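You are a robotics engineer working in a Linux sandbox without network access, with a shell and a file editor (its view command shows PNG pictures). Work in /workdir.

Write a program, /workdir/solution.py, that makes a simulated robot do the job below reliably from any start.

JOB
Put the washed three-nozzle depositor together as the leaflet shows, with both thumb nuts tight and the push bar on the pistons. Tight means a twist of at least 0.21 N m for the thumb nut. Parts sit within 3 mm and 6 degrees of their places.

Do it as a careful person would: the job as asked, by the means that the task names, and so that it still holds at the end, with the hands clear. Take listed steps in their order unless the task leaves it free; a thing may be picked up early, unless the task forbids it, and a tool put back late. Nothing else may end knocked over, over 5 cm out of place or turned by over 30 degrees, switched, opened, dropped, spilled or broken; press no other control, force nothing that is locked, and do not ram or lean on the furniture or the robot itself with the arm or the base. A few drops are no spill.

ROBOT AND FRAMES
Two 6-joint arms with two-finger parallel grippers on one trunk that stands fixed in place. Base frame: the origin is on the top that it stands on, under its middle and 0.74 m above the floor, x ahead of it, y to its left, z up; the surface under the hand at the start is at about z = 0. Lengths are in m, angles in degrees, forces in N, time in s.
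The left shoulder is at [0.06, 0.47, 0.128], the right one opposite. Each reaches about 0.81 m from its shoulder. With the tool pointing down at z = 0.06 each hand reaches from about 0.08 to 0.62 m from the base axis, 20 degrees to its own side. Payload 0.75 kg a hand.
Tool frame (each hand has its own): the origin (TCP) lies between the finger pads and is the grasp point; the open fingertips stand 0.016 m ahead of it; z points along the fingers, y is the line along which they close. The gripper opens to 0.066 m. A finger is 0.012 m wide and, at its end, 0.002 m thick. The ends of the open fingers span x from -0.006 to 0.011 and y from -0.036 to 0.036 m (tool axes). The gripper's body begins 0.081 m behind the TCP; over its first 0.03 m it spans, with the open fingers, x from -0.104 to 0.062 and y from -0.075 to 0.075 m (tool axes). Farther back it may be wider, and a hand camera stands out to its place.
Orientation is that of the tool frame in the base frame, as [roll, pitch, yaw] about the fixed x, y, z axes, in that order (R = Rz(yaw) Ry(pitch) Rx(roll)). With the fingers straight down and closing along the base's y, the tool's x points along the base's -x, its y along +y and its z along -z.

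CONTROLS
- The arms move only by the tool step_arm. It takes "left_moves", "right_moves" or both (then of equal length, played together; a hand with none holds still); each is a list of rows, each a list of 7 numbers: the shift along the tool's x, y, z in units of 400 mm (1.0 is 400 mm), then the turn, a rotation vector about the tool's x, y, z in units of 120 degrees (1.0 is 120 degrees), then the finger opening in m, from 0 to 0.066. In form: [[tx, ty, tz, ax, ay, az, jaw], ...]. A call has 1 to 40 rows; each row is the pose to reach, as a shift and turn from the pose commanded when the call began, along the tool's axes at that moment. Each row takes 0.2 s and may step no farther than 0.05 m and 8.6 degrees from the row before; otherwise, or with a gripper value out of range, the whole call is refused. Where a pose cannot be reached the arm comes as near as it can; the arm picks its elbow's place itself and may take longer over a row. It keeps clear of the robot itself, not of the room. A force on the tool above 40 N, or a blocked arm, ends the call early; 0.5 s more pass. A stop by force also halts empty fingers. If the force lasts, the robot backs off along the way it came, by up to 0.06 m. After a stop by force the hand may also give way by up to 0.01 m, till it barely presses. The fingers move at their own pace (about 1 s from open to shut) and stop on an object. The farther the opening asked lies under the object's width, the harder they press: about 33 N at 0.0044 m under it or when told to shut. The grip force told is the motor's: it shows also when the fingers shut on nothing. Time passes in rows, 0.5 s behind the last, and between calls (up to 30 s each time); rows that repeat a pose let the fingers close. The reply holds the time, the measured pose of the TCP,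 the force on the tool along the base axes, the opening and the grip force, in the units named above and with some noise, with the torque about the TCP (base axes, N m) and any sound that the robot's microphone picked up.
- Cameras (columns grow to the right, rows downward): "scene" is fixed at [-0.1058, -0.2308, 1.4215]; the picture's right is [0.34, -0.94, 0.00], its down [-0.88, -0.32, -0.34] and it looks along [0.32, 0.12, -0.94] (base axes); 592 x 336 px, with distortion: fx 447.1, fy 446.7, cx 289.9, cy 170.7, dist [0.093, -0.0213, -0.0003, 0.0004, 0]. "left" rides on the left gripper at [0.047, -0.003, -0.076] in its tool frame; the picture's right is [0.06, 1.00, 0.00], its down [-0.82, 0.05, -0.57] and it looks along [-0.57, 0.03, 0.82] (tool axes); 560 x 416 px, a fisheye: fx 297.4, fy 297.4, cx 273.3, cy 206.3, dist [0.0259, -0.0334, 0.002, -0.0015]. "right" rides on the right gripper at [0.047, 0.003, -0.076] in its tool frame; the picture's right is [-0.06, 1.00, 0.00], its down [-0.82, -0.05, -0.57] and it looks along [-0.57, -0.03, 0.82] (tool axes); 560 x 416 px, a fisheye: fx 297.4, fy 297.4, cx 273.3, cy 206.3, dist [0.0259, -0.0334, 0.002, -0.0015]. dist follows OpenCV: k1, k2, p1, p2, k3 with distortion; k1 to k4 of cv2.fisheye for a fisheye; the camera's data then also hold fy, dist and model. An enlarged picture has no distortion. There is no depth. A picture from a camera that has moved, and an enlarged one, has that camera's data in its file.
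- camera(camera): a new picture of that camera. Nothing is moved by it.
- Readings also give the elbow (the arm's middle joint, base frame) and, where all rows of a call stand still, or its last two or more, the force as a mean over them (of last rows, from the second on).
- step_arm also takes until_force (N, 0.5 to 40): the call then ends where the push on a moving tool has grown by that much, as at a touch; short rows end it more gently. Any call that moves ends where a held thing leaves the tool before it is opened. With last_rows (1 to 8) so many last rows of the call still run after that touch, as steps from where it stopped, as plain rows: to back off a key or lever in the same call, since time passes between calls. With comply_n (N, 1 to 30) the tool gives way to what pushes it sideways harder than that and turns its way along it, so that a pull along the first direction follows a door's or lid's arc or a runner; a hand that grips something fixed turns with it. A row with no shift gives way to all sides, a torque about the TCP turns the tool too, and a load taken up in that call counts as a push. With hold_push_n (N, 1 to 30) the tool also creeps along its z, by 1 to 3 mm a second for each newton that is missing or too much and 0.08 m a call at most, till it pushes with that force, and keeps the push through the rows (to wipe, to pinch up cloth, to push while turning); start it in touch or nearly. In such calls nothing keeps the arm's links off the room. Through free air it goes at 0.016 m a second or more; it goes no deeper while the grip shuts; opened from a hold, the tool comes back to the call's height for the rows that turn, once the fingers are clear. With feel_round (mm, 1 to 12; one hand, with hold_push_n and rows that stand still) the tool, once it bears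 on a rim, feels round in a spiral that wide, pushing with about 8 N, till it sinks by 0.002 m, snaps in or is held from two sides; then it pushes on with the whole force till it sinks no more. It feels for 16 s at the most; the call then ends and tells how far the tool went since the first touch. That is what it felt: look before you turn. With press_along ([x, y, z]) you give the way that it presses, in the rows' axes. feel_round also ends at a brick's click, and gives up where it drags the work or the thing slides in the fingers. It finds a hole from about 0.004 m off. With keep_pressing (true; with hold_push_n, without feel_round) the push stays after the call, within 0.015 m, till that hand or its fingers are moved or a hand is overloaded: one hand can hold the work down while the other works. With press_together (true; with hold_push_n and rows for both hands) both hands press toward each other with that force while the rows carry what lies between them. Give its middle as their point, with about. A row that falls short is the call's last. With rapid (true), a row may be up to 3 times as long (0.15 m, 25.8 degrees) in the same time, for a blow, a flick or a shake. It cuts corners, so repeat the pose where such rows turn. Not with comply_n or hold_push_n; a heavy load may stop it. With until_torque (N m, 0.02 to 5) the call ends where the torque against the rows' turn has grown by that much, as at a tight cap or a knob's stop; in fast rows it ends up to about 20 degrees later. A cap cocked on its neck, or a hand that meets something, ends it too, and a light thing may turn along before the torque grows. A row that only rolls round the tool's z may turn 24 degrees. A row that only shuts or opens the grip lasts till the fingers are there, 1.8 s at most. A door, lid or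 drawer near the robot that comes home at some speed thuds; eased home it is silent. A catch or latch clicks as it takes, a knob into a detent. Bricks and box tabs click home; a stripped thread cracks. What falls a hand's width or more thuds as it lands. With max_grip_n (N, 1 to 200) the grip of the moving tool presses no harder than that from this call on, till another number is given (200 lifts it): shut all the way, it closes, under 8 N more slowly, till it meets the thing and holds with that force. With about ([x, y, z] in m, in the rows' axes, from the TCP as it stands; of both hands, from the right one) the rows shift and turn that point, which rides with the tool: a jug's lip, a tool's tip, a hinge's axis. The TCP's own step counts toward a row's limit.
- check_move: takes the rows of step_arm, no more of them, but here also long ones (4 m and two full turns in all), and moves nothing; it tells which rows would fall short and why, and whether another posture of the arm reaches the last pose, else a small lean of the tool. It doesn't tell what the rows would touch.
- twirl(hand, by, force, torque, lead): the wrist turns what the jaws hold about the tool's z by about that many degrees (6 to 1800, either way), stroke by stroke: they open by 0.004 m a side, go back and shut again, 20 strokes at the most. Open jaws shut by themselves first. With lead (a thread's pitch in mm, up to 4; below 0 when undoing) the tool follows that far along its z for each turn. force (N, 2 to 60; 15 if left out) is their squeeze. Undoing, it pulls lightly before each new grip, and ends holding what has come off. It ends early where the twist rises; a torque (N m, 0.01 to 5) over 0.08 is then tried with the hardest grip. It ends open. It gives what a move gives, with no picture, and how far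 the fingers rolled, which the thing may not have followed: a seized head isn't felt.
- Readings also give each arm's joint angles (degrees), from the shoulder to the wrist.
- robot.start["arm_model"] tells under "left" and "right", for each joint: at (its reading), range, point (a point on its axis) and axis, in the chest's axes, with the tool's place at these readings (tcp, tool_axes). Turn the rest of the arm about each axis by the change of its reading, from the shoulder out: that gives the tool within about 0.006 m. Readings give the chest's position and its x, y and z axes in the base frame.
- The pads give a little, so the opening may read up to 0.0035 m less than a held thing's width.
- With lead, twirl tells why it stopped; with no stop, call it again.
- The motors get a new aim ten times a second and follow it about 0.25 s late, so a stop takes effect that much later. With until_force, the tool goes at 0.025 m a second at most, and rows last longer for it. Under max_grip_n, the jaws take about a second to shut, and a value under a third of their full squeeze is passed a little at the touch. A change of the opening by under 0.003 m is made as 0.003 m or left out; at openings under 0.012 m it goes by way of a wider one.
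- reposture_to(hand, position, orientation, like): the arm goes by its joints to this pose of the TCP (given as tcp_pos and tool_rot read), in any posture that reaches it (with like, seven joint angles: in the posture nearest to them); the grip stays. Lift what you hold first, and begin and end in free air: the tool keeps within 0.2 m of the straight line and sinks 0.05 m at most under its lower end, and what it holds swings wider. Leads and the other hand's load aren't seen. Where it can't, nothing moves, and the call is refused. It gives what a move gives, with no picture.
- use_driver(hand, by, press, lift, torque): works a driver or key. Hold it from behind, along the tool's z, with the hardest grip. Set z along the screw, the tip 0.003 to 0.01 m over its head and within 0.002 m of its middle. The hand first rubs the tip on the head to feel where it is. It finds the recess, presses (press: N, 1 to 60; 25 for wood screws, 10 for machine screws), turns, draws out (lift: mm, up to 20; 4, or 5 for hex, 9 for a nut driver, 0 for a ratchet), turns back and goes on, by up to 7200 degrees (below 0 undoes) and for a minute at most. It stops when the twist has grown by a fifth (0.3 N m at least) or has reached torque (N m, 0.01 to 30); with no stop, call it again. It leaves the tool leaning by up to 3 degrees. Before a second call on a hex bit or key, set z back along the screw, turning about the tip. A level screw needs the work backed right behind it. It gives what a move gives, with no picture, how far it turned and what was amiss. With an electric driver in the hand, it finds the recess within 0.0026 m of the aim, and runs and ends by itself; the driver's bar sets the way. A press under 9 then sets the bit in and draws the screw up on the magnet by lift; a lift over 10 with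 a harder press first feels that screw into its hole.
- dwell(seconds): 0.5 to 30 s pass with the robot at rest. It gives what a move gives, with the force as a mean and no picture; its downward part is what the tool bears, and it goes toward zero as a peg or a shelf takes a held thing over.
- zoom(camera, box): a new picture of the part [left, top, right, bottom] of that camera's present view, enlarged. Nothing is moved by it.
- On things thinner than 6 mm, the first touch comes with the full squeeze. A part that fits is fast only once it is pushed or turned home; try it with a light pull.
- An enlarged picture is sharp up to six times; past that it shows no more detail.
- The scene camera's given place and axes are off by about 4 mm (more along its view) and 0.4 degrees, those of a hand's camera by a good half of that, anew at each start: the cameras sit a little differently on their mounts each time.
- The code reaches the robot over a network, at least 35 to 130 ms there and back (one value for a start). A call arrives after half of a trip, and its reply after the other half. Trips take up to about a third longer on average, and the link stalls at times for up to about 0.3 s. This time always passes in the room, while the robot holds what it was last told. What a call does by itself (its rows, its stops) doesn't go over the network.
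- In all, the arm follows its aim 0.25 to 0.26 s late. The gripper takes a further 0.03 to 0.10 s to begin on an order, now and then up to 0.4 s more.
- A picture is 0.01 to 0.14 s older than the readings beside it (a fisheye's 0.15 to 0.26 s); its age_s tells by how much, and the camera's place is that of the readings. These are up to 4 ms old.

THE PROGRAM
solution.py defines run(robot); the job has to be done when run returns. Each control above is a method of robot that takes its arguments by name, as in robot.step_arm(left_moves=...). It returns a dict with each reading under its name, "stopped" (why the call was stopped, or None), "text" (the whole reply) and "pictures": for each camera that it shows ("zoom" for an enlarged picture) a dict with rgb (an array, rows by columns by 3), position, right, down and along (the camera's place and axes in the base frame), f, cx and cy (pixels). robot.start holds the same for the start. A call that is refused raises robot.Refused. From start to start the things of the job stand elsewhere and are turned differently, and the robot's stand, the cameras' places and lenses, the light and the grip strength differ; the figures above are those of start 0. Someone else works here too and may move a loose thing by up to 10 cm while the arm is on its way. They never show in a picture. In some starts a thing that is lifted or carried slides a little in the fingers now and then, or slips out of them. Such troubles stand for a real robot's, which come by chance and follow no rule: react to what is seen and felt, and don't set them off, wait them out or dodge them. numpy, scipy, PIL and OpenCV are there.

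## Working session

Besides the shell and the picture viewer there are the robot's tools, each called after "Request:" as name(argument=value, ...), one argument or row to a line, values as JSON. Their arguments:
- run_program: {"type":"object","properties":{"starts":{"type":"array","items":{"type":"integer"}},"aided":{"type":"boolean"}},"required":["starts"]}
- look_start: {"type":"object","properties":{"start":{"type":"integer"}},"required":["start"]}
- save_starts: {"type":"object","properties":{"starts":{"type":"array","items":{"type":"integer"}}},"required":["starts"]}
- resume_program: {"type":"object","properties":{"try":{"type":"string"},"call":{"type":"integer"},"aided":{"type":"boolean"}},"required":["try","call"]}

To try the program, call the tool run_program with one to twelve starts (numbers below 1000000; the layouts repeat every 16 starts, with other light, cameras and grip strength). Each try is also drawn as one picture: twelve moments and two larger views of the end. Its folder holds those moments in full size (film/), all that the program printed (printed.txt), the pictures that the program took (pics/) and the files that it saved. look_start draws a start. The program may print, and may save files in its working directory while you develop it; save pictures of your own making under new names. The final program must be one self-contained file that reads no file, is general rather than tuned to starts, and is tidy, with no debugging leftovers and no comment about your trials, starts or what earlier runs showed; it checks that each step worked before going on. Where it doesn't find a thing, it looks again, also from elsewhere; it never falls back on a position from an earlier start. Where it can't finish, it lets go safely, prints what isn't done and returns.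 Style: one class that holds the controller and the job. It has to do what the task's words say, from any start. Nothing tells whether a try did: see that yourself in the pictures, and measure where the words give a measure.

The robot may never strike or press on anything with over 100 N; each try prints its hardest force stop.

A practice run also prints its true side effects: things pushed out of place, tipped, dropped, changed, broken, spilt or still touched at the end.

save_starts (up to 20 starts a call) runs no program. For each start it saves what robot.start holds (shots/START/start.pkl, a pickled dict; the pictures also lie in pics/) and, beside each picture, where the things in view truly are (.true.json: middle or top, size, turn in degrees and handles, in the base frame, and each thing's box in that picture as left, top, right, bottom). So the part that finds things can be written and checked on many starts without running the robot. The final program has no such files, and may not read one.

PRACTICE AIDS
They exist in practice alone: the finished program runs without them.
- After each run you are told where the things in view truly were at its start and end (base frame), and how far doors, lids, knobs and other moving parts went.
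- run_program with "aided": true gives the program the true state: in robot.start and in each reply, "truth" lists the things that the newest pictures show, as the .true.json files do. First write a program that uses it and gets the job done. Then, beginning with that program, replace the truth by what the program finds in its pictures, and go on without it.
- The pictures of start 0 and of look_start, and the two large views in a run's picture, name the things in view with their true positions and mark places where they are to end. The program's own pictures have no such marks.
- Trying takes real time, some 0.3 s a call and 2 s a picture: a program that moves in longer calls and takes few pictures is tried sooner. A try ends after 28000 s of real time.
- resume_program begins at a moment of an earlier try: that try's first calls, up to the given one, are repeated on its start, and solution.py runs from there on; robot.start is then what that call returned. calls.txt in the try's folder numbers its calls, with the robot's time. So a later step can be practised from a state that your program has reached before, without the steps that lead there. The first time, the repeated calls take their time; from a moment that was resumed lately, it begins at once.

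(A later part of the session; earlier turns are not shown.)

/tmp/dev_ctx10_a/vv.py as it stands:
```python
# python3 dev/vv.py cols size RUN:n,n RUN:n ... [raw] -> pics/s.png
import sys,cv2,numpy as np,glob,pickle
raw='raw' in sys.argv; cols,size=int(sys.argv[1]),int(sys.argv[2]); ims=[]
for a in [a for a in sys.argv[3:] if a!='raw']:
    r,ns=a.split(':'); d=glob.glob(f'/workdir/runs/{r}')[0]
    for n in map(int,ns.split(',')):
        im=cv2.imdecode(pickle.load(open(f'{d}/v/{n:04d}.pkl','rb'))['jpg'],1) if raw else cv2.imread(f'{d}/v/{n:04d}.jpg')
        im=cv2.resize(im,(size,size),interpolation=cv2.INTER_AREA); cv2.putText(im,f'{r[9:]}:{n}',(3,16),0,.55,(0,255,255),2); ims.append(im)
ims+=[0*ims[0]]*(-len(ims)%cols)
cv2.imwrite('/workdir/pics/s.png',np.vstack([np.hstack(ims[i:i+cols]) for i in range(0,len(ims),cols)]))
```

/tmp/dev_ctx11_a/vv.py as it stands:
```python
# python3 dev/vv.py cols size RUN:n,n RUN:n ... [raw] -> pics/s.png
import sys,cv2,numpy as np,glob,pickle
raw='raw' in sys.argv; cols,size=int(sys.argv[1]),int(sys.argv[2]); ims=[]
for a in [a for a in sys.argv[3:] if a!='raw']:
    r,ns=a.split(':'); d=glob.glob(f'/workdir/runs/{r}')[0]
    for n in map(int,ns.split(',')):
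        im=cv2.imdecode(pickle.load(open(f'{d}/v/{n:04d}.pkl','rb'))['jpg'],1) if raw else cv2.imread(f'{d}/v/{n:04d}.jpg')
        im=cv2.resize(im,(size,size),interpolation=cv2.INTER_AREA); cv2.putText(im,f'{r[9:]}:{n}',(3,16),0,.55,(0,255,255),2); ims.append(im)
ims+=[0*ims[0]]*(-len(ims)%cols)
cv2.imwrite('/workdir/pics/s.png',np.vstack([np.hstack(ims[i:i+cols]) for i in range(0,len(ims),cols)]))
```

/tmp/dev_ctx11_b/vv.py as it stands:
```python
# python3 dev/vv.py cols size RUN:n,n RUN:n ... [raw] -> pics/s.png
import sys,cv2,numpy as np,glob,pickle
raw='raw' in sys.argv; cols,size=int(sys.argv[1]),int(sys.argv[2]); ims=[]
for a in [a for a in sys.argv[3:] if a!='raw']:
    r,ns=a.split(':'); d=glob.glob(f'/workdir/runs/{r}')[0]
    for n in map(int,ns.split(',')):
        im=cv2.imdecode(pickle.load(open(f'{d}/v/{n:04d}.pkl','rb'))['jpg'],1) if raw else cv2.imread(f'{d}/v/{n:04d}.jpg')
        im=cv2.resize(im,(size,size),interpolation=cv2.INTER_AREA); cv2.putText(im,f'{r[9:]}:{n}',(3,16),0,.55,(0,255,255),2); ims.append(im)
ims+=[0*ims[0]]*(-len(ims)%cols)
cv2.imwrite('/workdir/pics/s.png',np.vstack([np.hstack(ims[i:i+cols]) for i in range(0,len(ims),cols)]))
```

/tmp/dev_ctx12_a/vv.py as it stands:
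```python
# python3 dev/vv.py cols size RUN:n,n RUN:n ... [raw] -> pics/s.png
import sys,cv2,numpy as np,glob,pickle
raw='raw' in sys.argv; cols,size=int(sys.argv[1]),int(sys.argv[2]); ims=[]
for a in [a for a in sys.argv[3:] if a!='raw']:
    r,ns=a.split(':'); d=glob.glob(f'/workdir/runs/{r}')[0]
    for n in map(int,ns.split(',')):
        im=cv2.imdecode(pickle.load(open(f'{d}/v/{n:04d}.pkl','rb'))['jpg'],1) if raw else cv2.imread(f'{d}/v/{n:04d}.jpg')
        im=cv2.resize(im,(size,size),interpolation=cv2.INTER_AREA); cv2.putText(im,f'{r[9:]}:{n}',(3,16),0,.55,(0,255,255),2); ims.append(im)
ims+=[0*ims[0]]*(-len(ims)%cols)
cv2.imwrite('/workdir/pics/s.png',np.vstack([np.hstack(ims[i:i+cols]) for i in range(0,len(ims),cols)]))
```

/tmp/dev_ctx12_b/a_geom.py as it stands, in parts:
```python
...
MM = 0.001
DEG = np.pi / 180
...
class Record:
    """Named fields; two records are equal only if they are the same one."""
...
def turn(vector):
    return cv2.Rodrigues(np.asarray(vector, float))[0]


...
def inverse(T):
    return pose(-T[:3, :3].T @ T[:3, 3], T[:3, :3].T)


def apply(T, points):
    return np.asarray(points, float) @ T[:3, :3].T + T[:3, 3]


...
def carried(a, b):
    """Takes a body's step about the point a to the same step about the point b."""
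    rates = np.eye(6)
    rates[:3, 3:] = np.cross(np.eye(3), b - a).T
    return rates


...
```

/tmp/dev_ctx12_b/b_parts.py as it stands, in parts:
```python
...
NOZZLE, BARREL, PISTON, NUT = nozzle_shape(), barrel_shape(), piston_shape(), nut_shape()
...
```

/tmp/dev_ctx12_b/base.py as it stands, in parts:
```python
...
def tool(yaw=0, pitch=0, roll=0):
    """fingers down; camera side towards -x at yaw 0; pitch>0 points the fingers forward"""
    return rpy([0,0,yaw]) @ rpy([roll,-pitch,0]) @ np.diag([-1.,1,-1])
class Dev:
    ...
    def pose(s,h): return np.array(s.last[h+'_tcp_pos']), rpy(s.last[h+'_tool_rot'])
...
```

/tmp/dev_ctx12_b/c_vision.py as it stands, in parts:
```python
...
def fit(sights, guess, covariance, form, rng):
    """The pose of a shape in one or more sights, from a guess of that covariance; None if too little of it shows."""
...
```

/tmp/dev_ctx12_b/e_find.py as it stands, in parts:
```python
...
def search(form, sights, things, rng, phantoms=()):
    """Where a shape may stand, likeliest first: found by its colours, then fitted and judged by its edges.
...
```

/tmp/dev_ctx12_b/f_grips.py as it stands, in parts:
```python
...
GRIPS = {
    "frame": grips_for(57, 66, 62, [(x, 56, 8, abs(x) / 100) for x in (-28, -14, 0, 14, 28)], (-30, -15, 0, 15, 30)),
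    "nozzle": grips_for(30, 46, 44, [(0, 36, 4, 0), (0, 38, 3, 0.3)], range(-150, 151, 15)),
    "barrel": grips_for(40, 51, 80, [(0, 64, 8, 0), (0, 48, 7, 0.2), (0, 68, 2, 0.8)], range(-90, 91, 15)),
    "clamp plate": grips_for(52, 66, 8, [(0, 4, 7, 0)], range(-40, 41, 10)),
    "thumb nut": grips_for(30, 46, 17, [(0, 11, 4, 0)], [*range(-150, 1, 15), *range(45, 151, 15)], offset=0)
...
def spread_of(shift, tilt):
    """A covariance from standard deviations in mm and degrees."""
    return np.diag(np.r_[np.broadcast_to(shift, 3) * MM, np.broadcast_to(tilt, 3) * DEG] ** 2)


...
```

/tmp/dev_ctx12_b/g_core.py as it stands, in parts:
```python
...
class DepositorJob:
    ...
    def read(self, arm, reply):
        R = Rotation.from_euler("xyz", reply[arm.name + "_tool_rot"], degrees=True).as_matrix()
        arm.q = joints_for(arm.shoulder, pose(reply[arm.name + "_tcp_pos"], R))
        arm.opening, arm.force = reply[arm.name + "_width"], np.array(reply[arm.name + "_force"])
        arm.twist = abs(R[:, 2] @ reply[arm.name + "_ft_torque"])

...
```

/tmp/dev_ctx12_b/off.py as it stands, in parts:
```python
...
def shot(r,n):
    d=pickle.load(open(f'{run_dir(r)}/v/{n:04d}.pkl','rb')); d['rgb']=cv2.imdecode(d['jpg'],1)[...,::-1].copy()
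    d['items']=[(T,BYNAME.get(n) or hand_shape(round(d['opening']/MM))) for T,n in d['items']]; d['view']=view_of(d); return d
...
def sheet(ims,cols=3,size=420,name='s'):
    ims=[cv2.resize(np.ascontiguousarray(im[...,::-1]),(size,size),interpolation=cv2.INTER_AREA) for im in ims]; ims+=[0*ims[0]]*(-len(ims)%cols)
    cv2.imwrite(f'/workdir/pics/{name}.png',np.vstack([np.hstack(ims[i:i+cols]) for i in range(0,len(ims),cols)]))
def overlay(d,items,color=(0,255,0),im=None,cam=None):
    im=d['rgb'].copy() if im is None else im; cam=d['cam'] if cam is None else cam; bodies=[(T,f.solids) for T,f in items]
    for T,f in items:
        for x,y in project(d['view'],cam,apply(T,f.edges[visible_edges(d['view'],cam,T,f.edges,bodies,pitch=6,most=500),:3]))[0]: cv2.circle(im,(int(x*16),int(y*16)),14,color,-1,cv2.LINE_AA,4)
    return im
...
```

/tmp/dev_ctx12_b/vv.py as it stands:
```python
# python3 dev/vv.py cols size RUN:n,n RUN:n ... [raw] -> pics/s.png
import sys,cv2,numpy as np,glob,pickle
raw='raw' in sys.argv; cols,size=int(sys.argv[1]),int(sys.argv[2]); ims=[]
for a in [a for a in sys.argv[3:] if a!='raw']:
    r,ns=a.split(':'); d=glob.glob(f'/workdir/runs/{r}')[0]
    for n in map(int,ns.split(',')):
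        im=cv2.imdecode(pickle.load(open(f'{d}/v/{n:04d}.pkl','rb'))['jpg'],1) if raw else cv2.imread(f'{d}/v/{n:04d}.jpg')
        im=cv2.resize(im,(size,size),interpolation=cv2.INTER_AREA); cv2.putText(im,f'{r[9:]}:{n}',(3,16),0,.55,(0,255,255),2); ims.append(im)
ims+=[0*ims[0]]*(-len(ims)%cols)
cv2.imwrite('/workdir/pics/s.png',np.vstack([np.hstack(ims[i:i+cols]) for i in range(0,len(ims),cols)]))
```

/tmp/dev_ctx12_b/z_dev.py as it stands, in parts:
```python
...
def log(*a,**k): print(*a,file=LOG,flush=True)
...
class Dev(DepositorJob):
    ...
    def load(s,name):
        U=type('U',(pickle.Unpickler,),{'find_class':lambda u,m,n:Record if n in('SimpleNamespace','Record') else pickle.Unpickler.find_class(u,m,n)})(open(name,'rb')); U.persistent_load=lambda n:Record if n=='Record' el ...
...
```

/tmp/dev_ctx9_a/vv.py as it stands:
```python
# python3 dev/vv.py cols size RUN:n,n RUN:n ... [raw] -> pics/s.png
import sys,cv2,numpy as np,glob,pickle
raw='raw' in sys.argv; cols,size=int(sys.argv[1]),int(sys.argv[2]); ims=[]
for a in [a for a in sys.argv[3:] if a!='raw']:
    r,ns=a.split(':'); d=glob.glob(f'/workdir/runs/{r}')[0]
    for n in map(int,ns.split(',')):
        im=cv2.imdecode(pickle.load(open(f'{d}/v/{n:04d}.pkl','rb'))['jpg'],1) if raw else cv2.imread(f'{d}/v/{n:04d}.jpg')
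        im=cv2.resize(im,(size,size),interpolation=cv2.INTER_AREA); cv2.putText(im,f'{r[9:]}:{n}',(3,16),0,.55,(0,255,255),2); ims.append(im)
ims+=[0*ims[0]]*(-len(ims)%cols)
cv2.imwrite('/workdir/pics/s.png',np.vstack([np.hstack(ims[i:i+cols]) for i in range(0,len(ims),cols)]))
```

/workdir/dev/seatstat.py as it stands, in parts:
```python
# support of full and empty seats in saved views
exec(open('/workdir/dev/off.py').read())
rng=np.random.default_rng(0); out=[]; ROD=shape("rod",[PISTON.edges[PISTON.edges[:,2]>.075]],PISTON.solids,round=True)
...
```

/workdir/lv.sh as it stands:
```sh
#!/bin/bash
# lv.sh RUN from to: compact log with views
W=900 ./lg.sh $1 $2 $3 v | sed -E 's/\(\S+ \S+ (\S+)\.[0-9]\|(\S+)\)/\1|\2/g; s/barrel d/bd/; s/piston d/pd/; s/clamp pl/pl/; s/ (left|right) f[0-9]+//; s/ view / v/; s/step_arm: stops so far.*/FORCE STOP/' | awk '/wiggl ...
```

```bash
cd /workdir; W=170 ./lv.sh 051_start77 697 1030 | head -70; python3 dev/vv.py 4 400 051_start77:709,713,717,733,800,934,949,960
```

```text
[697 t907] PICK piston right tilt 60 z 104 cost 1.03 from [ 443.79 -295.85 7.97] 0 to [375.96 112.7 76.15] 
 v701 pd:0.69(1.6,0.1) piston:0.68(0.7,0.2)
[705 t923] picked True 0.0125
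 v710 bd:0.53(2.1,0.2) frame:0.95(1.7,0.1) pl:0.70(2.2,0.2)
[711 t939] bias 1.8
 v713 bd:0.29(0.0,0.0) frame:0.97(0.5,0.1) pl:0.61(0.3,0.1) piston:0.37(6.9,2.9)
 v717 bd:0.30(0.0,0.0) frame:0.98(0.1,0.0) pl:0.50(0.1,0.0) piston:0.41(3.2,1.6)
80|1 76|-2 73|6 73|9 73|10 72|3 [727 t952] lowered 72.9 elbow 69
w0.2 w-0.1 w0.5  v733 bd:0.34(0.0,0.0) frame:0.95(0.1,0.0) pl:0.51(0.2,0.1) piston:0.27(3.3,1.5)
 v737 bd:0.36(0.4,0.1) frame:0.94(0.3,0.0) pl:0.53(0.1,0.0) piston:0.33(4.5,2.1)
78|4 75|-2 73|5 72|5 72|7 72|9 [745 t976] lowered 72.4 elbow 71
w0.0 w0.3 w0.5  v751 bd:0.36(0.0,0.0) frame:0.97(0.0,0.0) pl:0.52(0.3,0.0) piston:0.33(13.5,3.2)
 v755 bd:0.37(2.7,0.2) frame:0.96(0.1,0.1) pl:0.76(0.8,0.0) piston:0.29(4.1,1.9)
77|3 72|5 69|5 68|3 64|3 62|5 59|6 59|9 59|6 59|10 [767 t1004] lowered 59.3 elbow 67
w0.3 59|11 58|15 59|6 [771 t1010] lowered 59.0 elbow 66
w0.6 58|17 58|18 57|21 [775 t1016] lowered 57.9 elbow 67
w1.6 56|16 55|21 53|25 52|26 [780 t1023] lowered 52.8 elbow 68
w1.5 50|19 49|27 46|28 41|30 35|31 29|33 23|33 17|33 13|31 7|34 5|34 0|34 -2|35 -5|34 [795 t1040] lowered -5.2 elbow 74
 v800 bd:0.72(3.2,0.8) frame:0.24(0.0,0.0) pl:0.58(0.3,0.3) piston:0.13(0.0,0.0)
 v803 bd:0.75(1.2,0.1) frame:0.44(2.6,0.5) pl:0.64(1.3,0.3) piston:0.16(0.0,0.0)
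 v807 pd:0.63(2.2,0.2) frame:0.84(1.3,0.3) pl:0.76(0.6,0.3) piston:0.38(0.0,0.0)
[810 t1065] SEAT False piston est [374.96 112.73 167.22] tilt 0.1 yaw 20.2 T[0.376, 0.067, 0.18] tilt 55 yaw -47.0
[810 t1065] SETBACK Setback("the pdoesn't show in its place")
 v810 pd:0.62(2.5,0.2) frame:0.49(0.8,0.2) pl:0.78(1.1,0.2) piston:0.14(0.0,0.0)
[810 t1065] saved sb810.pkl
[811 t1068] SURVEY [375.37 112.94 76.2 ]
[812 t1074] LACK 0.00 9 None
 v814 
 v818 
 v822 bd:0.76(1.3,0.3) pd:0.77(1.9,0.1) leaflet:0.93(6.5,0.4) frame:0.66(0.7,0.5) barrel d:0.76(0.8,0.2) piston d:0.74(1.7,0.2) frame:0.66(0.4,0.1) hand:0.99(0.0,0.0) bar
[824 t1099] LEAD [ 551.8 -339.44 11.66]
 v828 
 v831 
 v834 pd:0.65(2.6,0.2) frame:0.47(0.5,0.1) hand:0.96(0.0,0.0) piston d:0.65(2.2,0.2) frame:0.51(0.5,0.1) hand:0.96(0.0,0.0) piston d:0.65(1.9,0.2) frame:0.51(0.4,0.1) han
 v839 
 v842 
 v845 
 v848 
 v851 
 v854 
[855 t1156] LACK 0.00 9 None
 v858 
 v861 
 v864 
 v867 
 v870 
 found leaflet [613 25 133] tilt 0 sup 0.64 fill 0.79 | off 3 tilt 0
 found push bar [ 343 -252 27] tilt 0 sup 0.52 fill 0.87 | off 2 tilt 0
 found piston [ 505 -130 52] tilt 51 sup 0.60 fill 0.58 | off 2 tilt 51
 found piston [ 511 -181 53] tilt 48 sup 0.55 fill 0.59 | off 2 tilt 45
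 v873 bd:0.84(1.7,0.1) pd:0.93(1.0,0.1) frame:0.61(1.0,0.3) piston d:0.93(0.6,0.1) frame:0.60(0.6,0.1) hand:0.92(0.0,0.0) piston d:0.93(0.6,0.1) frame:0.60(0.6,0.1) hand:
[875 t1197] LEAD [379.34 76.47 159.61]
 v878 
 v882 
 v885 bd:0.86(1.0,0.1) pd:0.68(1.1,0.1) frame:0.57(0.3,0.1) hand:0.91(0.0,0.0) barrel d:0.87(1.0,0.1) piston d:0.69(1.1,0.1) frame:0.57(0.3,0.1) hand:0.91(0.0,0.0) barrel
 v892 
 v895 
 v898 
 v901 
 v904 
 v907 
 v910 
 v913 
 v917 
 v920 
 v923 
 found leaflet [613 24 133] tilt 0 sup 0.64 fill 0.85 | off 3 tilt 0
 found push bar [ 343 -252 27] tilt 0 sup 0.54 fill 0.84 | off 2 tilt 0
 found piston [ 505 -130 52] tilt 50 sup 0.67 fill 0.50 | off 2 tilt 51
 found piston [ 510 -183 56] tilt 45 sup 0.57 fill 0.61 | off 2 tilt 45[ WARN:0@0.014] global loadsave.cpp:275 findDecoder imread_('/workdir/runs/051_start77/v/0709.jpg'): can't open/read file: check file path/integrity
Traceback (most recent call last):
  File "/workdir/dev/vv.py", line 8, in <module>
    im=cv2.resize(im,(size,size),interpolation=cv2.INTER_AREA); cv2.putText(im,f'{r[9:]}:{n}',(3,16),0,.55,(0,255,255),2); ims.append(im)
cv2.error: OpenCV(4.12.0) /io/opencv/modules/imgproc/src/resize.cpp:4208: error: (-215:Assertion failed) !ssize.empty() in function 'resize'
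```

```bash
cd /workdir; python3 dev/vv.py 4 440 051_start77:701,710,713,733,800,934,949,960
```

```text
(no output)
```

View /workdir/pics/s.png

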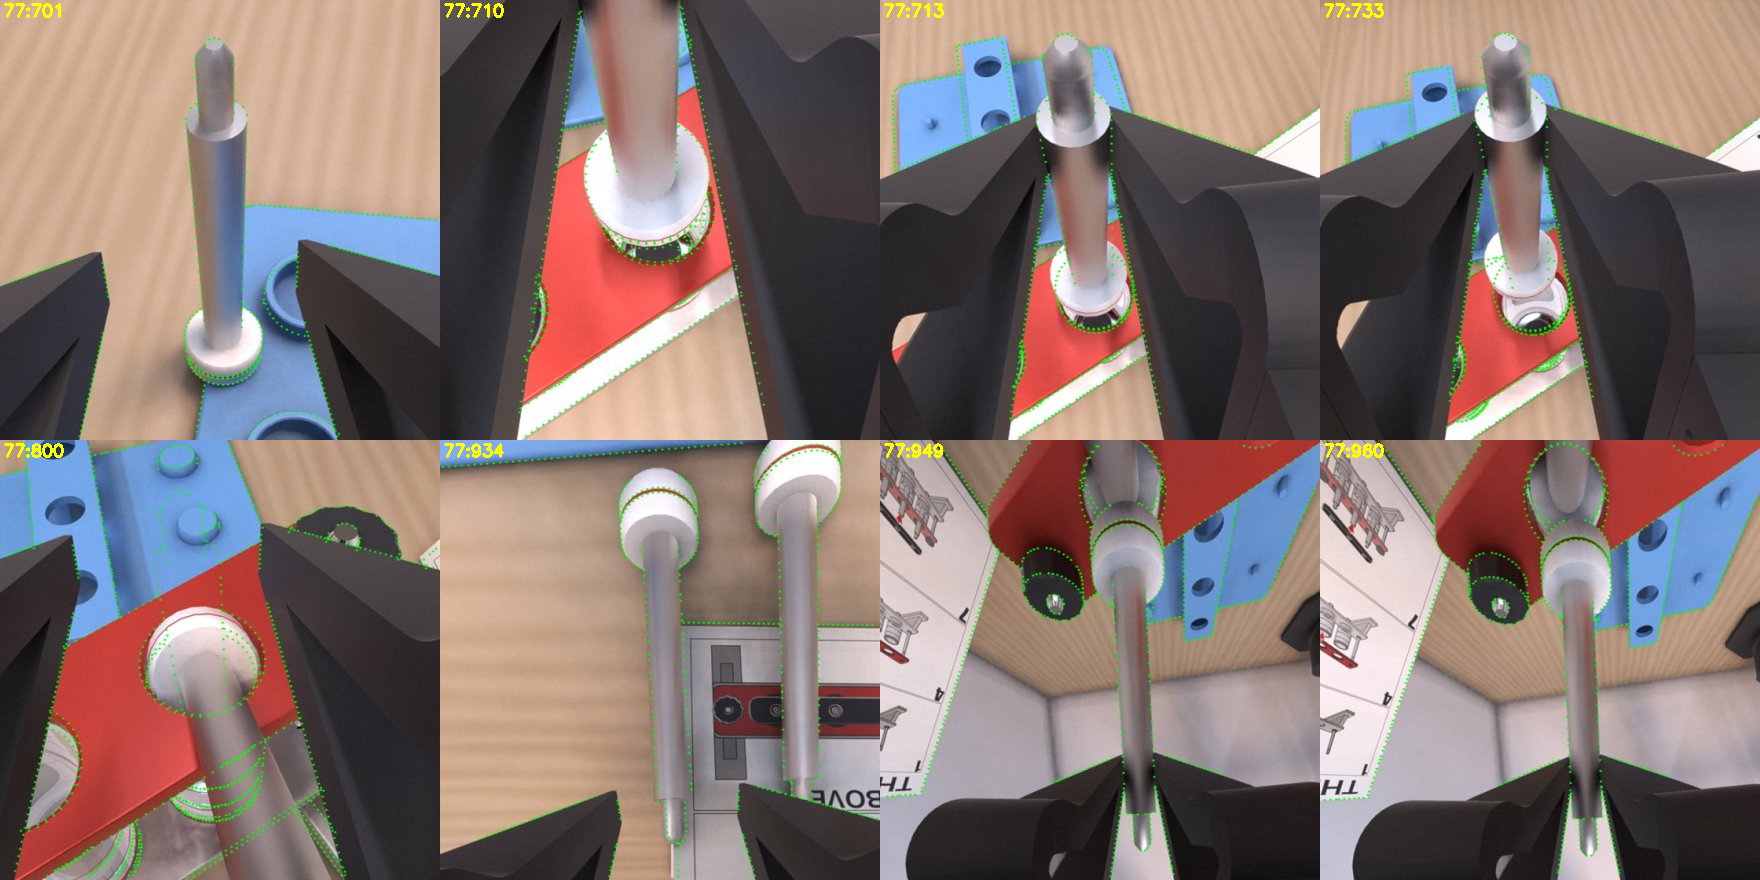

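```bash
cd /workdir; cat > dev/hs.py <<'EOF'
import glob,re,sys,collections,pickle,numpy as np
rows=collections.defaultdict(list)
for f in sorted(glob.glob('runs/0[345]*_start*/log.txt')):
    run=f.split('/')[1]
    if int(run[:3])<30: continue
    cur=None
    for l in open(f):
        m=re.search(r'PICK (.+?) (left|right) tilt (\S+) z (\S+)',l)
        if m: cur=(m[1],int(m[3]),int(m[4])); held=False; continue
        if 'picked True' in l: held=True
        if 'SEAT' in l or 'SETBACK' in l: cur=None
        m=re.match(r'.*view (\d+) ',l)
        if m and cur and held:
            s=re.findall(cur[0][:8]+r':(\d\.\d\d)\((\S+?),(\S+?)\)',l)
            if s:
                try: d=pickle.load(open(f'runs/{run}/v/{int(m[1]):04d}.pkl','rb'))
                except Exception: continue
                if d['held']: rows[cur].append((float(s[-1][0]),run,int(m[1]),float(s[-1][1]),float(s[-1][2])))
pickle.dump(dict(rows),open('/tmp/held.pkl','wb'))
for k in sorted(rows):
    v=np.array([r[0] for r in rows[k]])
    if k[0]=='piston' or v.min()<.5: print(k,len(v),np.percentile(v,[0,10,50]).round(2),[(r[1][:3]+':'+r[1][9:],r[2],r[0]) for r in sorted(rows[k]) if r[0]<.45][:5])
EOF
python3 dev/hs.py; ls runs | cut -c1-3 | uniq | tr '\n' ' '
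```

```text
('frame', -15, 56) 164 [0.17 0.25 0.44] [('034:37', 53, 0.17), ('034:47', 53, 0.17), ('032:47', 52, 0.18), ('034:37', 56, 0.18), ('034:48', 51, 0.19)]
('piston', -105, 36) 2 [0.72 0.72 0.72] []
('piston', -90, 96) 2 [0.78 0.78 0.79] []
('piston', -75, 36) 8 [0.64 0.65 0.7 ] []
('piston', -75, 60) 2 [0.66 0.66 0.66] []
('piston', -60, 36) 4 [0.64 0.64 0.66] []
('piston', -60, 96) 14 [0.7  0.7  0.73] []
('piston', -45, 104) 34 [0.6  0.64 0.68] []
('piston', -30, 104) 208 [0.58 0.62 0.68] []
('piston', -15, 104) 86 [0.36 0.52 0.67] [('051:73', 836, 0.36), ('051:77', 1239, 0.37), ('032:44', 830, 0.38), ('034:48', 905, 0.4), ('034:48', 908, 0.41)]
('piston', 15, 104) 2 [0.55 0.57 0.64] []
('piston', 30, 104) 4 [0.8  0.8  0.86] []
('piston', 45, 36) 8 [0.66 0.67 0.72] []
('piston', 45, 60) 2 [0.72 0.72 0.72] []
('piston', 45, 96) 86 [0.61 0.66 0.75] []
('piston', 45, 104) 62 [0.72 0.77 0.8 ] []
('piston', 60, 96) 21 [0.45 0.54 0.66] []
('piston', 60, 104) 10 [0.27 0.29 0.39] [('051:77', 733, 0.27), ('051:77', 755, 0.29), ('051:77', 737, 0.33), ('051:77', 751, 0.33), ('051:77', 713, 0.37)]
('piston', 75, 96) 12 [0.61 0.62 0.65] []
('piston', 90, 36) 4 [0.26 0.27 0.29] [('051:77', 1633, 0.26), ('034:48', 825, 0.28), ('034:48', 803, 0.3), ('034:48', 799, 0.32)]
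('piston', 90, 96) 16 [0.55 0.64 0.7 ] []
('piston', 105, 36) 2 [0.39 0.4  0.43] [('037:54', 1091, 0.39)]
('thumb nut', -15, 11) 44 [0.48 0.61 0.64] []
('thumb nut', 0, 11) 226 [0.46 0.53 0.61] []
('thumb nut', 15, 11) 50 [0.41 0.46 0.51] [('032:42', 354, 0.41), ('032:42', 351, 0.44), ('032:42', 363, 0.44)]
002 003 004 005 006 007 008 009 010 011 012 013 014 015 016 017 018 019 020 021 022 023 024 025 026 027 028 029 030 031 032 033 034 035 036 037 038 039 040 041 042 043 044 045 046 047 048 049 050 051 
```

```bash
cd /workdir; sed -n '/^def view_of/,$p' dev/c_vision.py; grep -n -A8 '^PISTON' dev/b_parts.py
```

```text
def view_of(picture):
    """An enlarged (pinhole) picture, brought to a common brightness."""
    rgb = picture["rgb"].astype(np.float32)
    rgb *= 170 / np.clip(np.percentile(rgb[::4, ::4].mean(axis=2), 85), 90, 230)
    return Record(rgb=cv2.GaussianBlur(rgb, (0, 0), 0.8), f=picture["f"], fields={},
                  centre=np.array([picture["cx"], picture["cy"]]) - 0.5, size=np.array(rgb.shape[1::-1]))


def project(view, camera, points):
    local = (points - camera[:3, 3]) @ camera[:3, :3]
    return local[..., :2] / np.maximum(local[..., 2:], 1e-4) * view.f + view.centre, local[..., 2]


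def rays(view, camera, pixels):
    pixels = np.asarray(pixels, float)
    return unit(np.concatenate([(pixels - view.centre) / view.f, np.ones_like(pixels[..., :1])], -1)) @ camera[:3, :3].T


def blocked(eye, points, bodies):
    """Which points are hidden from the eye by the solids of these (pose, solids) pairs."""
    hidden = np.zeros(len(points), bool)
    for T, solids in bodies:
        start = (eye - T[:3, 3]) @ T[:3, :3]
        span = (points - eye) @ T[:3, :3]
        length = np.linalg.norm(span, axis=1)
        way = span / length[:, None]
        for part in solids:
            to_centre = part.centre - start
            near = np.flatnonzero(~hidden & (to_centre @ to_centre - (way @ to_centre).clip(0) ** 2 < part.radius ** 2))
            if not len(near):
                continue
            rate = way[near] @ part.planes[:, :3].T
            rate[np.abs(rate) < 1e-9] = 1e-9
            at = -(part.planes[:, :3] @ start + part.planes[:, 3] + 0.3 * MM) / rate
            enter = np.where(rate < 0, at, 0).max(axis=1)
            leave = np.minimum(np.where(rate > 0, at, 9).min(axis=1), length[near] - 2 * MM)
            hit = enter < leave
            for x, y, radius in part.holes:
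                hit &= np.maximum(*(np.linalg.norm(start[:2] + way[near, :2] * t[:, None] - (x, y), axis=1)
                                    for t in (enter, leave))) > radius + 0.3 * MM
            hidden[near[hit]] = True
    return hidden


def visible_edges(view, camera, T, edges, bodies, pitch=5.0, most=420):
    """The rows of an edge table that show in the view, thinned out."""
    sight = unit((camera[:3, 3] - T[:3, 3]) @ T[:3, :3] - edges[:, :3])
    f1, f2 = (sight * edges[:, 6:9]).sum(axis=1), (sight * edges[:, 9:12]).sum(axis=1)
    shows = edges[:, 16].astype(int)
    index = np.flatnonzero((f1 * f2 < 0) & (shows & OUTLINE > 0) | (np.minimum(f1, f2) > 0.1) & (shows & CREASE > 0))
    points = apply(T, edges[index, :3])
    at, depth = project(view, camera, points)
    keep = (depth > 0.01) & (at > 3).all(axis=1) & (at < view.size - 4).all(axis=1)
    keep[keep] = ~blocked(camera[:3, 3], points[keep], bodies)
    index, at = index[keep], at[keep]
    length = np.linalg.norm(project(view, camera, apply(T, edges[index, :3] + edges[index, 3:6]))[0] - at, axis=1)
    share = np.minimum(length / max(pitch, length.sum() / most), 1)
    return index[np.diff(np.floor(np.cumsum(share) + 0.5), prepend=0) > 0]


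def edge_normals(view, camera, T, rows):
    """Places, pixels and outward normals in the picture of edge rows."""
    points = apply(T, rows[:, :3])
    at = project(view, camera, points)[0]
    along = unit(project(view, camera, points + 0.01 * rows[:, 3:6] @ T[:3, :3].T)[0] - at)
    out = project(view, camera, points + 0.1 * MM * rows[:, 12:15] @ T[:3, :3].T)[0] - at
    normal = along[:, ::-1] * [1, -1]
    return points, at, normal * np.where((normal * out).sum(axis=1) < 0, -1, 1)[:, None]


def direction_fields(view, blur):
    """For the plain, red and blue inks, at half size: where edges run which way, as cosine and sine of twice the angle."""
    if 0 not in view.fields:
        gx, gy = (cv2.Sobel(view.rgb, cv2.CV_32F, *order, scale=1 / 8) for order in ((1, 0), (0, 1)))
        mean = np.full(3, 1 / 3, np.float32)
        products = [((gx * gx) @ mean, (gx * gy) @ mean, (gy * gy) @ mean)]
        products += [(x * x, x * y, y * y) for x, y in ((gx @ mix, gy @ mix) for mix in INKS[[RED, BLUE]])]
        view.fields[0] = [cv2.resize(np.dstack([xx - yy, 2 * xy]) / (xx + yy + 30)[..., None], None, fx=0.5, fy=0.5,
                                     interpolation=cv2.INTER_AREA) for xx, xy, yy in products]
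    if blur not in view.fields:
        padded = [cv2.copyMakeBorder(cv2.GaussianBlur(layer, (0, 0), blur / 2), 1, 1, 1, 1, cv2.BORDER_CONSTANT, value=0)
                  for layer in view.fields[0]]
        view.fields[blur] = np.stack(padded) * np.float32(np.hypot(1, blur / 2))
    return view.fields[blur]


def edge_agreement(view, pixels, normal, ink, blur):
    """How well edges of the picture lie at the pixels (..., n, 2) and across the normals."""
    fields = direction_fields(view, blur)
    rows, columns = fields.shape[1:3]
    u = np.clip(pixels[..., 0] * 0.5 + 1.25, 0, columns - 1).astype(np.int32)
    v = np.clip(pixels[..., 1] * 0.5 + 1.25, 0, rows - 1).astype(np.int32)
    found = fields.reshape(-1, 2).view(np.complex64)[:, 0].take((np.where(ink > BLUE, ANY, ink) * rows + v) * columns + u)
    nx, ny = normal[..., 0].astype(np.float32), normal[..., 1].astype(np.float32)
    return found.real * (nx * nx - ny * ny) + found.imag * (2 * nx * ny)


def edge_profiles(view, at, normal, ink, reach):
    """Strength of an edge of the right ink at each step along the normals, and its exact place where it peaks."""
    steps = np.arange(-reach - 2, reach + 3, dtype=np.float32)
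    line = at[:, None] + normal[:, None] * steps[:, None]
    along = normal[:, None, ::-1] * [1, -1]
    colour = sum(cv2.remap(view.rgb, (line + k * along).astype(np.float32), None, cv2.INTER_LINEAR,
                           borderMode=cv2.BORDER_REPLICATE) for k in (-1.5, 0, 1.5)) / 3
    change = (colour[:, 2:] - colour[:, :-2]) / 2
    strength = np.where((ink == ANY)[:, None], np.sqrt((change ** 2).mean(axis=2)),
                        -np.einsum("nsc,nc->ns", change, INKS[ink]))
    before, here, after = strength[:, :-2], strength[:, 1:-1], strength[:, 2:]
    peak = (here > before) & (here >= after) & (here > 1.2)
    place = steps[2:-2] + np.where(peak, 0.5 * (before - after) / np.minimum(before - 2 * here + after, -1e-6), 0)
    return np.where(peak, here ** 2 / (here ** 2 + 16), 0), place


def pixel_rates(view, camera, origin, points):
    """How the pixels of points move (n, 2, 6) with a step of the body that carries them."""
    local = (points - camera[:3, 3]) @ camera[:3, :3]
    slope = local[:, :2] / local[:, 2:]
    shift = (camera[:3, :2].T - slope[:, :, None] * camera[:3, 2]) * (view.f / local[:, 2, None, None])
    return np.concatenate([shift, np.cross((points - origin)[:, None], shift)], axis=2)


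def root_of(covariance):
    values, vectors = np.linalg.eigh(covariance)
    return vectors * np.sqrt(values.clip(1e-14))


def searched(shown, T, root, rng):
    """The likeliest pose round T, as a step in units of the root of its covariance."""
    layers, across = [], []
    for view, camera, rows in shown:
        points, at, normal = edge_normals(view, camera, T, rows)
        rates = (pixel_rates(view, camera, T[:3, 3], points) @ root).astype(np.float32)
        layers.append((view, at.astype(np.float32), rates.reshape(-1, 6).T, normal, rows[:, 15].astype(np.int32)))
        across.extend(np.einsum("na,nak->nk", normal, rates))
    stiffness = np.transpose(across) @ across / len(across)
    spread = np.sqrt(np.trace(stiffness))
    if spread < 1.2:
        return np.zeros(6)
    tries = rng.normal(size=(int(np.clip(spread * 150, 500, 5000)), 6)) * 1.2
    for blur in [blur for blur in (10, 10, 5, 5) if blur < 0.8 * spread] + [2.5, 2.5]:
        score = sum(edge_agreement(view, at + (tries.astype(np.float32) @ rates).reshape(len(tries), -1, 2), normal, ink, blur).sum(axis=1)
                    for view, at, rates, normal, ink in layers) / len(across) - 0.004 * (tries ** 2).sum(axis=1)
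        best = tries[np.argsort(-score)[:int(6 * blur)]]
        scatter = root_of(np.linalg.inv(stiffness / (0.4 * blur) ** 2 + 4 * np.eye(6)))
        children = np.repeat(best, 24, axis=0)
        tries = np.vstack([best, children + rng.normal(size=children.shape) @ scatter.T])
    return best[0]


def edge_misses(view, camera, rows, T, rough, reach, sigma):
    """For edge rows of a shape at T: how sure the nearest edge of the picture is, how far off, and how that steps."""
    points, at, normal = edge_normals(view, camera, T, rows)
    rough = rough * view.f / np.median(project(view, camera, points)[1])
    sigma = np.hypot(sigma, rough)
    strength, place = edge_profiles(view, at, normal, rows[:, 15].astype(int), reach + int(2 * rough))
    weights = strength * np.exp(-0.5 * (place / sigma) ** 2)
    rates = np.einsum("na,nak->nk", normal, pixel_rates(view, camera, T[:3, 3], points))
    return np.column_stack([weights.max(axis=1), place[np.arange(len(rows)), weights.argmax(axis=1)] / sigma, rates / sigma])


def fit(sights, guess, covariance, form, rng):
    """The pose of a shape in one or more sights, from a guess of that covariance; None if too little of it shows."""
    def edges_shown(T, most):
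        picked = [visible_edges(each.view, each.camera, T, form.edges, each.bodies + [(T, form.solids)], most=most) for each in sights]
        return [(each.view, each.camera, form.edges[index]) for each, index in zip(sights, picked) if len(index) >= 10]

    shown = edges_shown(guess, 140 / np.sqrt(len(sights)))
    if not shown:
        return None
    root = root_of(covariance)
    step = searched(shown, guess, root, rng)
    for reach, sigma, anew in ((6, 3.0, True), (4, 2.0, False), (3, 1.2, True), (3, 1.0, False), (3, 0.9, False)):
        T = nudged(guess, root @ step)
        shown = edges_shown(T, 400) if anew else shown
        if not shown:
            return None
        misses = np.vstack([edge_misses(*each, T, form.rough, reach, sigma) for each in shown])
        weight, miss, rates = misses[:, 0], misses[:, 1], misses[:, 2:]
        information, pull = (rates.T * weight / 2) @ rates, (rates.T * weight / 2) @ miss
        step = step + np.linalg.solve(root.T @ information @ root + np.eye(6), root.T @ pull - step)
    return Record(pose=nudged(guess, root @ step), seen_at=T, information=information, pull=pull, support=weight.mean(), count=len(weight))


def camera_pose(picture):
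    u, _, vt = np.linalg.svd(np.column_stack([picture["right"], picture["down"], picture["along"]]))
    return pose(picture["position"], u @ vt)


def zoom_box(lens, middle, half):
    """A strip of a fisheye picture whose enlargement, a square as wide as the strip, is that window of slopes."""
    ends = np.array([middle - (half, 0), middle + (half, 0)])
    radius = np.maximum(np.linalg.norm(ends, axis=1, keepdims=True), 1e-6)
    pixels = ends / radius * np.arctan(radius) * lens["f"] + (lens["cx"], lens["cy"])
    height, width = lens["rgb"].shape[:2]
    row = np.clip(pixels[:, 1].mean(), 12, height - 12)
    left = np.clip(pixels[0, 0], 0, width - 100)
    return [int(left), int(row - 12), int(np.clip(pixels[1, 0], left + 100, width)), int(row + 12)]
```

```bash
cd /workdir; grep -n -B1 -A8 '"piston"' dev/b_parts.py; cat > /tmp/t1.py <<'EOF'
exec(open('/workdir/dev/off.py').read())
rows=pickle.load(open('/tmp/held.pkl','rb'))
cases=[(k,r) for k in rows if k[0]=='piston' for r in rows[k] if r[0]<.5]
rng=np.random.default_rng(0); ims=[]
for k,r in cases:
    d=shot(r[1],r[2]); tool=d['tool']
    idx=min([i for i,(T,f) in enumerate(d['items']) if f is PISTON],key=lambda i:np.linalg.norm(apply(d['items'][i][0],Z*k[2]*MM)-tool[:3,3]))
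    T=d['items'][idx][0]; others=[x for i,x in enumerate(d['items']) if i!=idx]
    sights=[Record(view=d['view'],camera=d['cam'],bodies=[(A,f.solids) for A,f in others])]
    g=[g for g in GRIPS['piston'] if round(g.tilt/DEG)==k[1] and round(apply(g.tool,g.pinch)[2]*1e3)==k[2]][0]
    res=[]; t0=time.time()
    for piv in range(-30,31,6):
      for sl in (-8,0,8):
        H=pose(g.pinch,turn(Y*piv*DEG))@pose(-g.pinch)@inverse(g.tool)@pose(Z*sl*MM)
        to=carried(g.pinch,H[:3,3]); C=to@spread_of((3,0.7,3),(1,3,1))@to.T; K=np.kron(np.eye(2),tool[:3,:3])
        f=fit(sights,tool@H,K@C@K.T,PISTON,rng)
        if f: res.append((f.support,piv,sl,f))
    res.sort(key=lambda x:-x[0]); f=res[0][3]
    def desc(T):
        H=inverse(tool)@T; N=inverse(g.tool); a=np.arctan2(*H[[0,2],2])-np.arctan2(*N[[0,2],2])
        return 'piv %.1f pinch %s'%((a/DEG+180)%360-180,apply(inverse(H),g.pinch)*1e3)
    print(k[1:],r[1],r[2],'was %.2f'%r[0],desc(T),'| best',[round(x[0],2) for x in res[:3]],desc(f.pose),'n',f.count,'%.1fs'%(time.time()-t0))
    im=overlay(d,[(f.pose,PISTON)]); cv2.putText(im,f'{r[1]} {r[2]} {f.support:.2f}',(5,25),0,.8,(255,255,0),2); ims.append(im)
sheet(ims[:24],6,320)
EOF
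python3 /tmp/t1.py | sed 's/np.float64//g'
```

```text
59-    solids = [solid(cone(15, 0, 15, 16)), solid(cone(7, 16, 7, 115)), solid(cone(4, 115, 3.5, 132))]
60:    return shape("piston", edges, solids, round=True)
61-
62-
63-def nut_shape():
64-    edges = [sweep(circle(), [(13.6, 4.7), (14.6, 5.7), (14.6, 16), (13.6, 17)], DARK, creases=(1, 2)),
65-             sweep(circle(), [(8, 0), (8, 5)], creases=(0,), hidden=(1,)), painted(4.2, 17, 1, DARK, Z), painted(4.2, 0, 1, ANY, -Z)]
66-    return shape("thumb nut", edges, [solid(cone(15, 5, 15, 17)), solid(cone(8, 0, 8, 5))], round=True, rough=0.45)
67-
68-
(60, 96) 032_start43 815 was 0.45 piv -1.8 pinch [ 1.75  0.18 96.45] | best [(0.6), (0.55), (0.53)] piv 3.1 pinch [-1.2  -0.09 95.27] n 135 0.4s
(60, 96) 049_start76 903 was 0.49 piv 4.7 pinch [ -1.34  -0.02 101.44] | best [(0.69), (0.56), (0.55)] piv 5.1 pinch [  1.4   -0.04 106.31] n 134 0.4s
(60, 104) 051_start77 713 was 0.37 piv -2.7 pinch [ -1.04   2.57 102.22] | best [(0.68), (0.68), (0.68)] piv 0.2 pinch [ -1.14   0.03 102.23] n 143 0.5s
(60, 104) 051_start77 717 was 0.41 piv -4.3 pinch [ -1.15   2.92 102.54] | best [(0.66), (0.66), (0.56)] piv 0.2 pinch [ -1.     0.03 102.42] n 140 0.4s
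(60, 104) 051_start77 733 was 0.27 piv -5.7 pinch [ -1.45   3.54 102.49] | best [(0.65), (0.65), (0.63)] piv 0.9 pinch [ -1.09   0.03 101.63] n 140 0.4s
(60, 104) 051_start77 737 was 0.33 piv -7.9 pinch [ -1.72   4.25 102.75] | best [(0.65), (0.65), (0.64)] piv 0.9 pinch [ -1.07   0.03 101.69] n 137 0.4s
(60, 104) 051_start77 751 was 0.33 piv -4.7 pinch [ -5.05  13.26 115.01] | best [(0.64), (0.64), (0.64)] piv -0.9 pinch [ -1.02   0.03 100.92] n 140 0.4s
(60, 104) 051_start77 755 was 0.29 piv -6.5 pinch [ -5.18  13.58 115.67] | best [(0.66), (0.66), (0.66)] piv -0.9 pinch [ -0.99   0.06 100.91] n 124 0.5s
(-15, 104) 032_start44 830 was 0.38 piv 4.0 pinch [ -1.42   2.14 105.91] | best [(0.7), (0.69), (0.65)] piv -0.8 pinch [ -1.15  -0.06 104.32] n 137 0.4s
(-15, 104) 034_start48 905 was 0.40 piv 5.2 pinch [  1.96  -3.63 109.2 ] | best [(0.67), (0.67), (0.55)] piv 1.4 pinch [  3.69  -0.09 108.6 ] n 138 0.4s
(-15, 104) 034_start48 908 was 0.41 piv 7.8 pinch [  2.2   -4.08 109.74] | best [(0.69), (0.68), (0.68)] piv 1.3 pinch [  3.72  -0.07 108.63] n 133 0.4s
(-15, 104) 051_start63 758 was 0.48 piv 4.2 pinch [  0.08   0.6  103.37] | best [(0.64), (0.63), (0.55)] piv -0.4 pinch [  1.33  -0.01 103.57] n 138 0.5s
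(-15, 104) 051_start63 761 was 0.44 piv 5.0 pinch [  0.08   1.09 103.2 ] | best [(0.71), (0.7), (0.67)] piv 0.1 pinch [  0.7   -0.01 102.27] n 137 0.5s
(-15, 104) 051_start73 836 was 0.36 piv 5.5 pinch [  0.05   0.78 103.54] | best [(0.64), (0.64), (0.63)] piv -0.9 pinch [ -0.36  -0.07 102.83] n 142 0.5s
(-15, 104) 051_start73 840 was 0.42 piv 9.8 pinch [  0.11   0.42 103.19] | best [(0.63), (0.63), (0.61)] piv -0.2 pinch [ -1.18  -0.14 101.52] n 135 0.4s
(-15, 104) 051_start77 1239 was 0.37 piv 6.5 pinch [ -0.29  -0.01 105.11] | best [(0.63), (0.63), (0.63)] piv -0.2 pinch [  0.11  -0.01 103.49] n 145 0.4s
(90, 36) 034_start48 799 was 0.32 piv -4.0 pinch [-2.28 -1.58 38.66] | best [(0.39), (0.33), (0.32)] piv -3.3 pinch [ 2.17 -0.02 38.4 ] n 118 0.3s
(90, 36) 034_start48 803 was 0.30 piv -4.2 pinch [-2.33 -1.63 38.67] | best [(0.32), (0.32), (0.32)] piv -15.5 pinch [ 7.48 -0.09 39.73] n 124 0.3s
(90, 36) 034_start48 825 was 0.28 piv -6.8 pinch [-4.3  -0.42 39.69] | best [(0.46), (0.43), (0.42)] piv 5.1 pinch [-3.76 -0.28 34.95] n 106 0.3s
(90, 36) 051_start77 1633 was 0.26 piv -2.3 pinch [-2.49 -1.   37.26] | best [(0.3), (0.27), (0.27)] piv -7.3 pinch [10.1  -0.46 41.76] n 119 0.3s
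(105, 36) 037_start54 1091 was 0.39 piv -7.1 pinch [-7.59 -2.53 40.24] | best [(0.41), (0.41), (0.4)] piv -4.4 pinch [ 5.95  0.32 39.61] n 110 0.3s
(105, 36) 037_start54 1095 was 0.46 piv -5.7 pinch [-8.76 -2.96 41.05] | best [(0.43), (0.38), (0.34)] piv 8.6 pinch [-3.16 -0.18 35.04] n 101 0.3s
```

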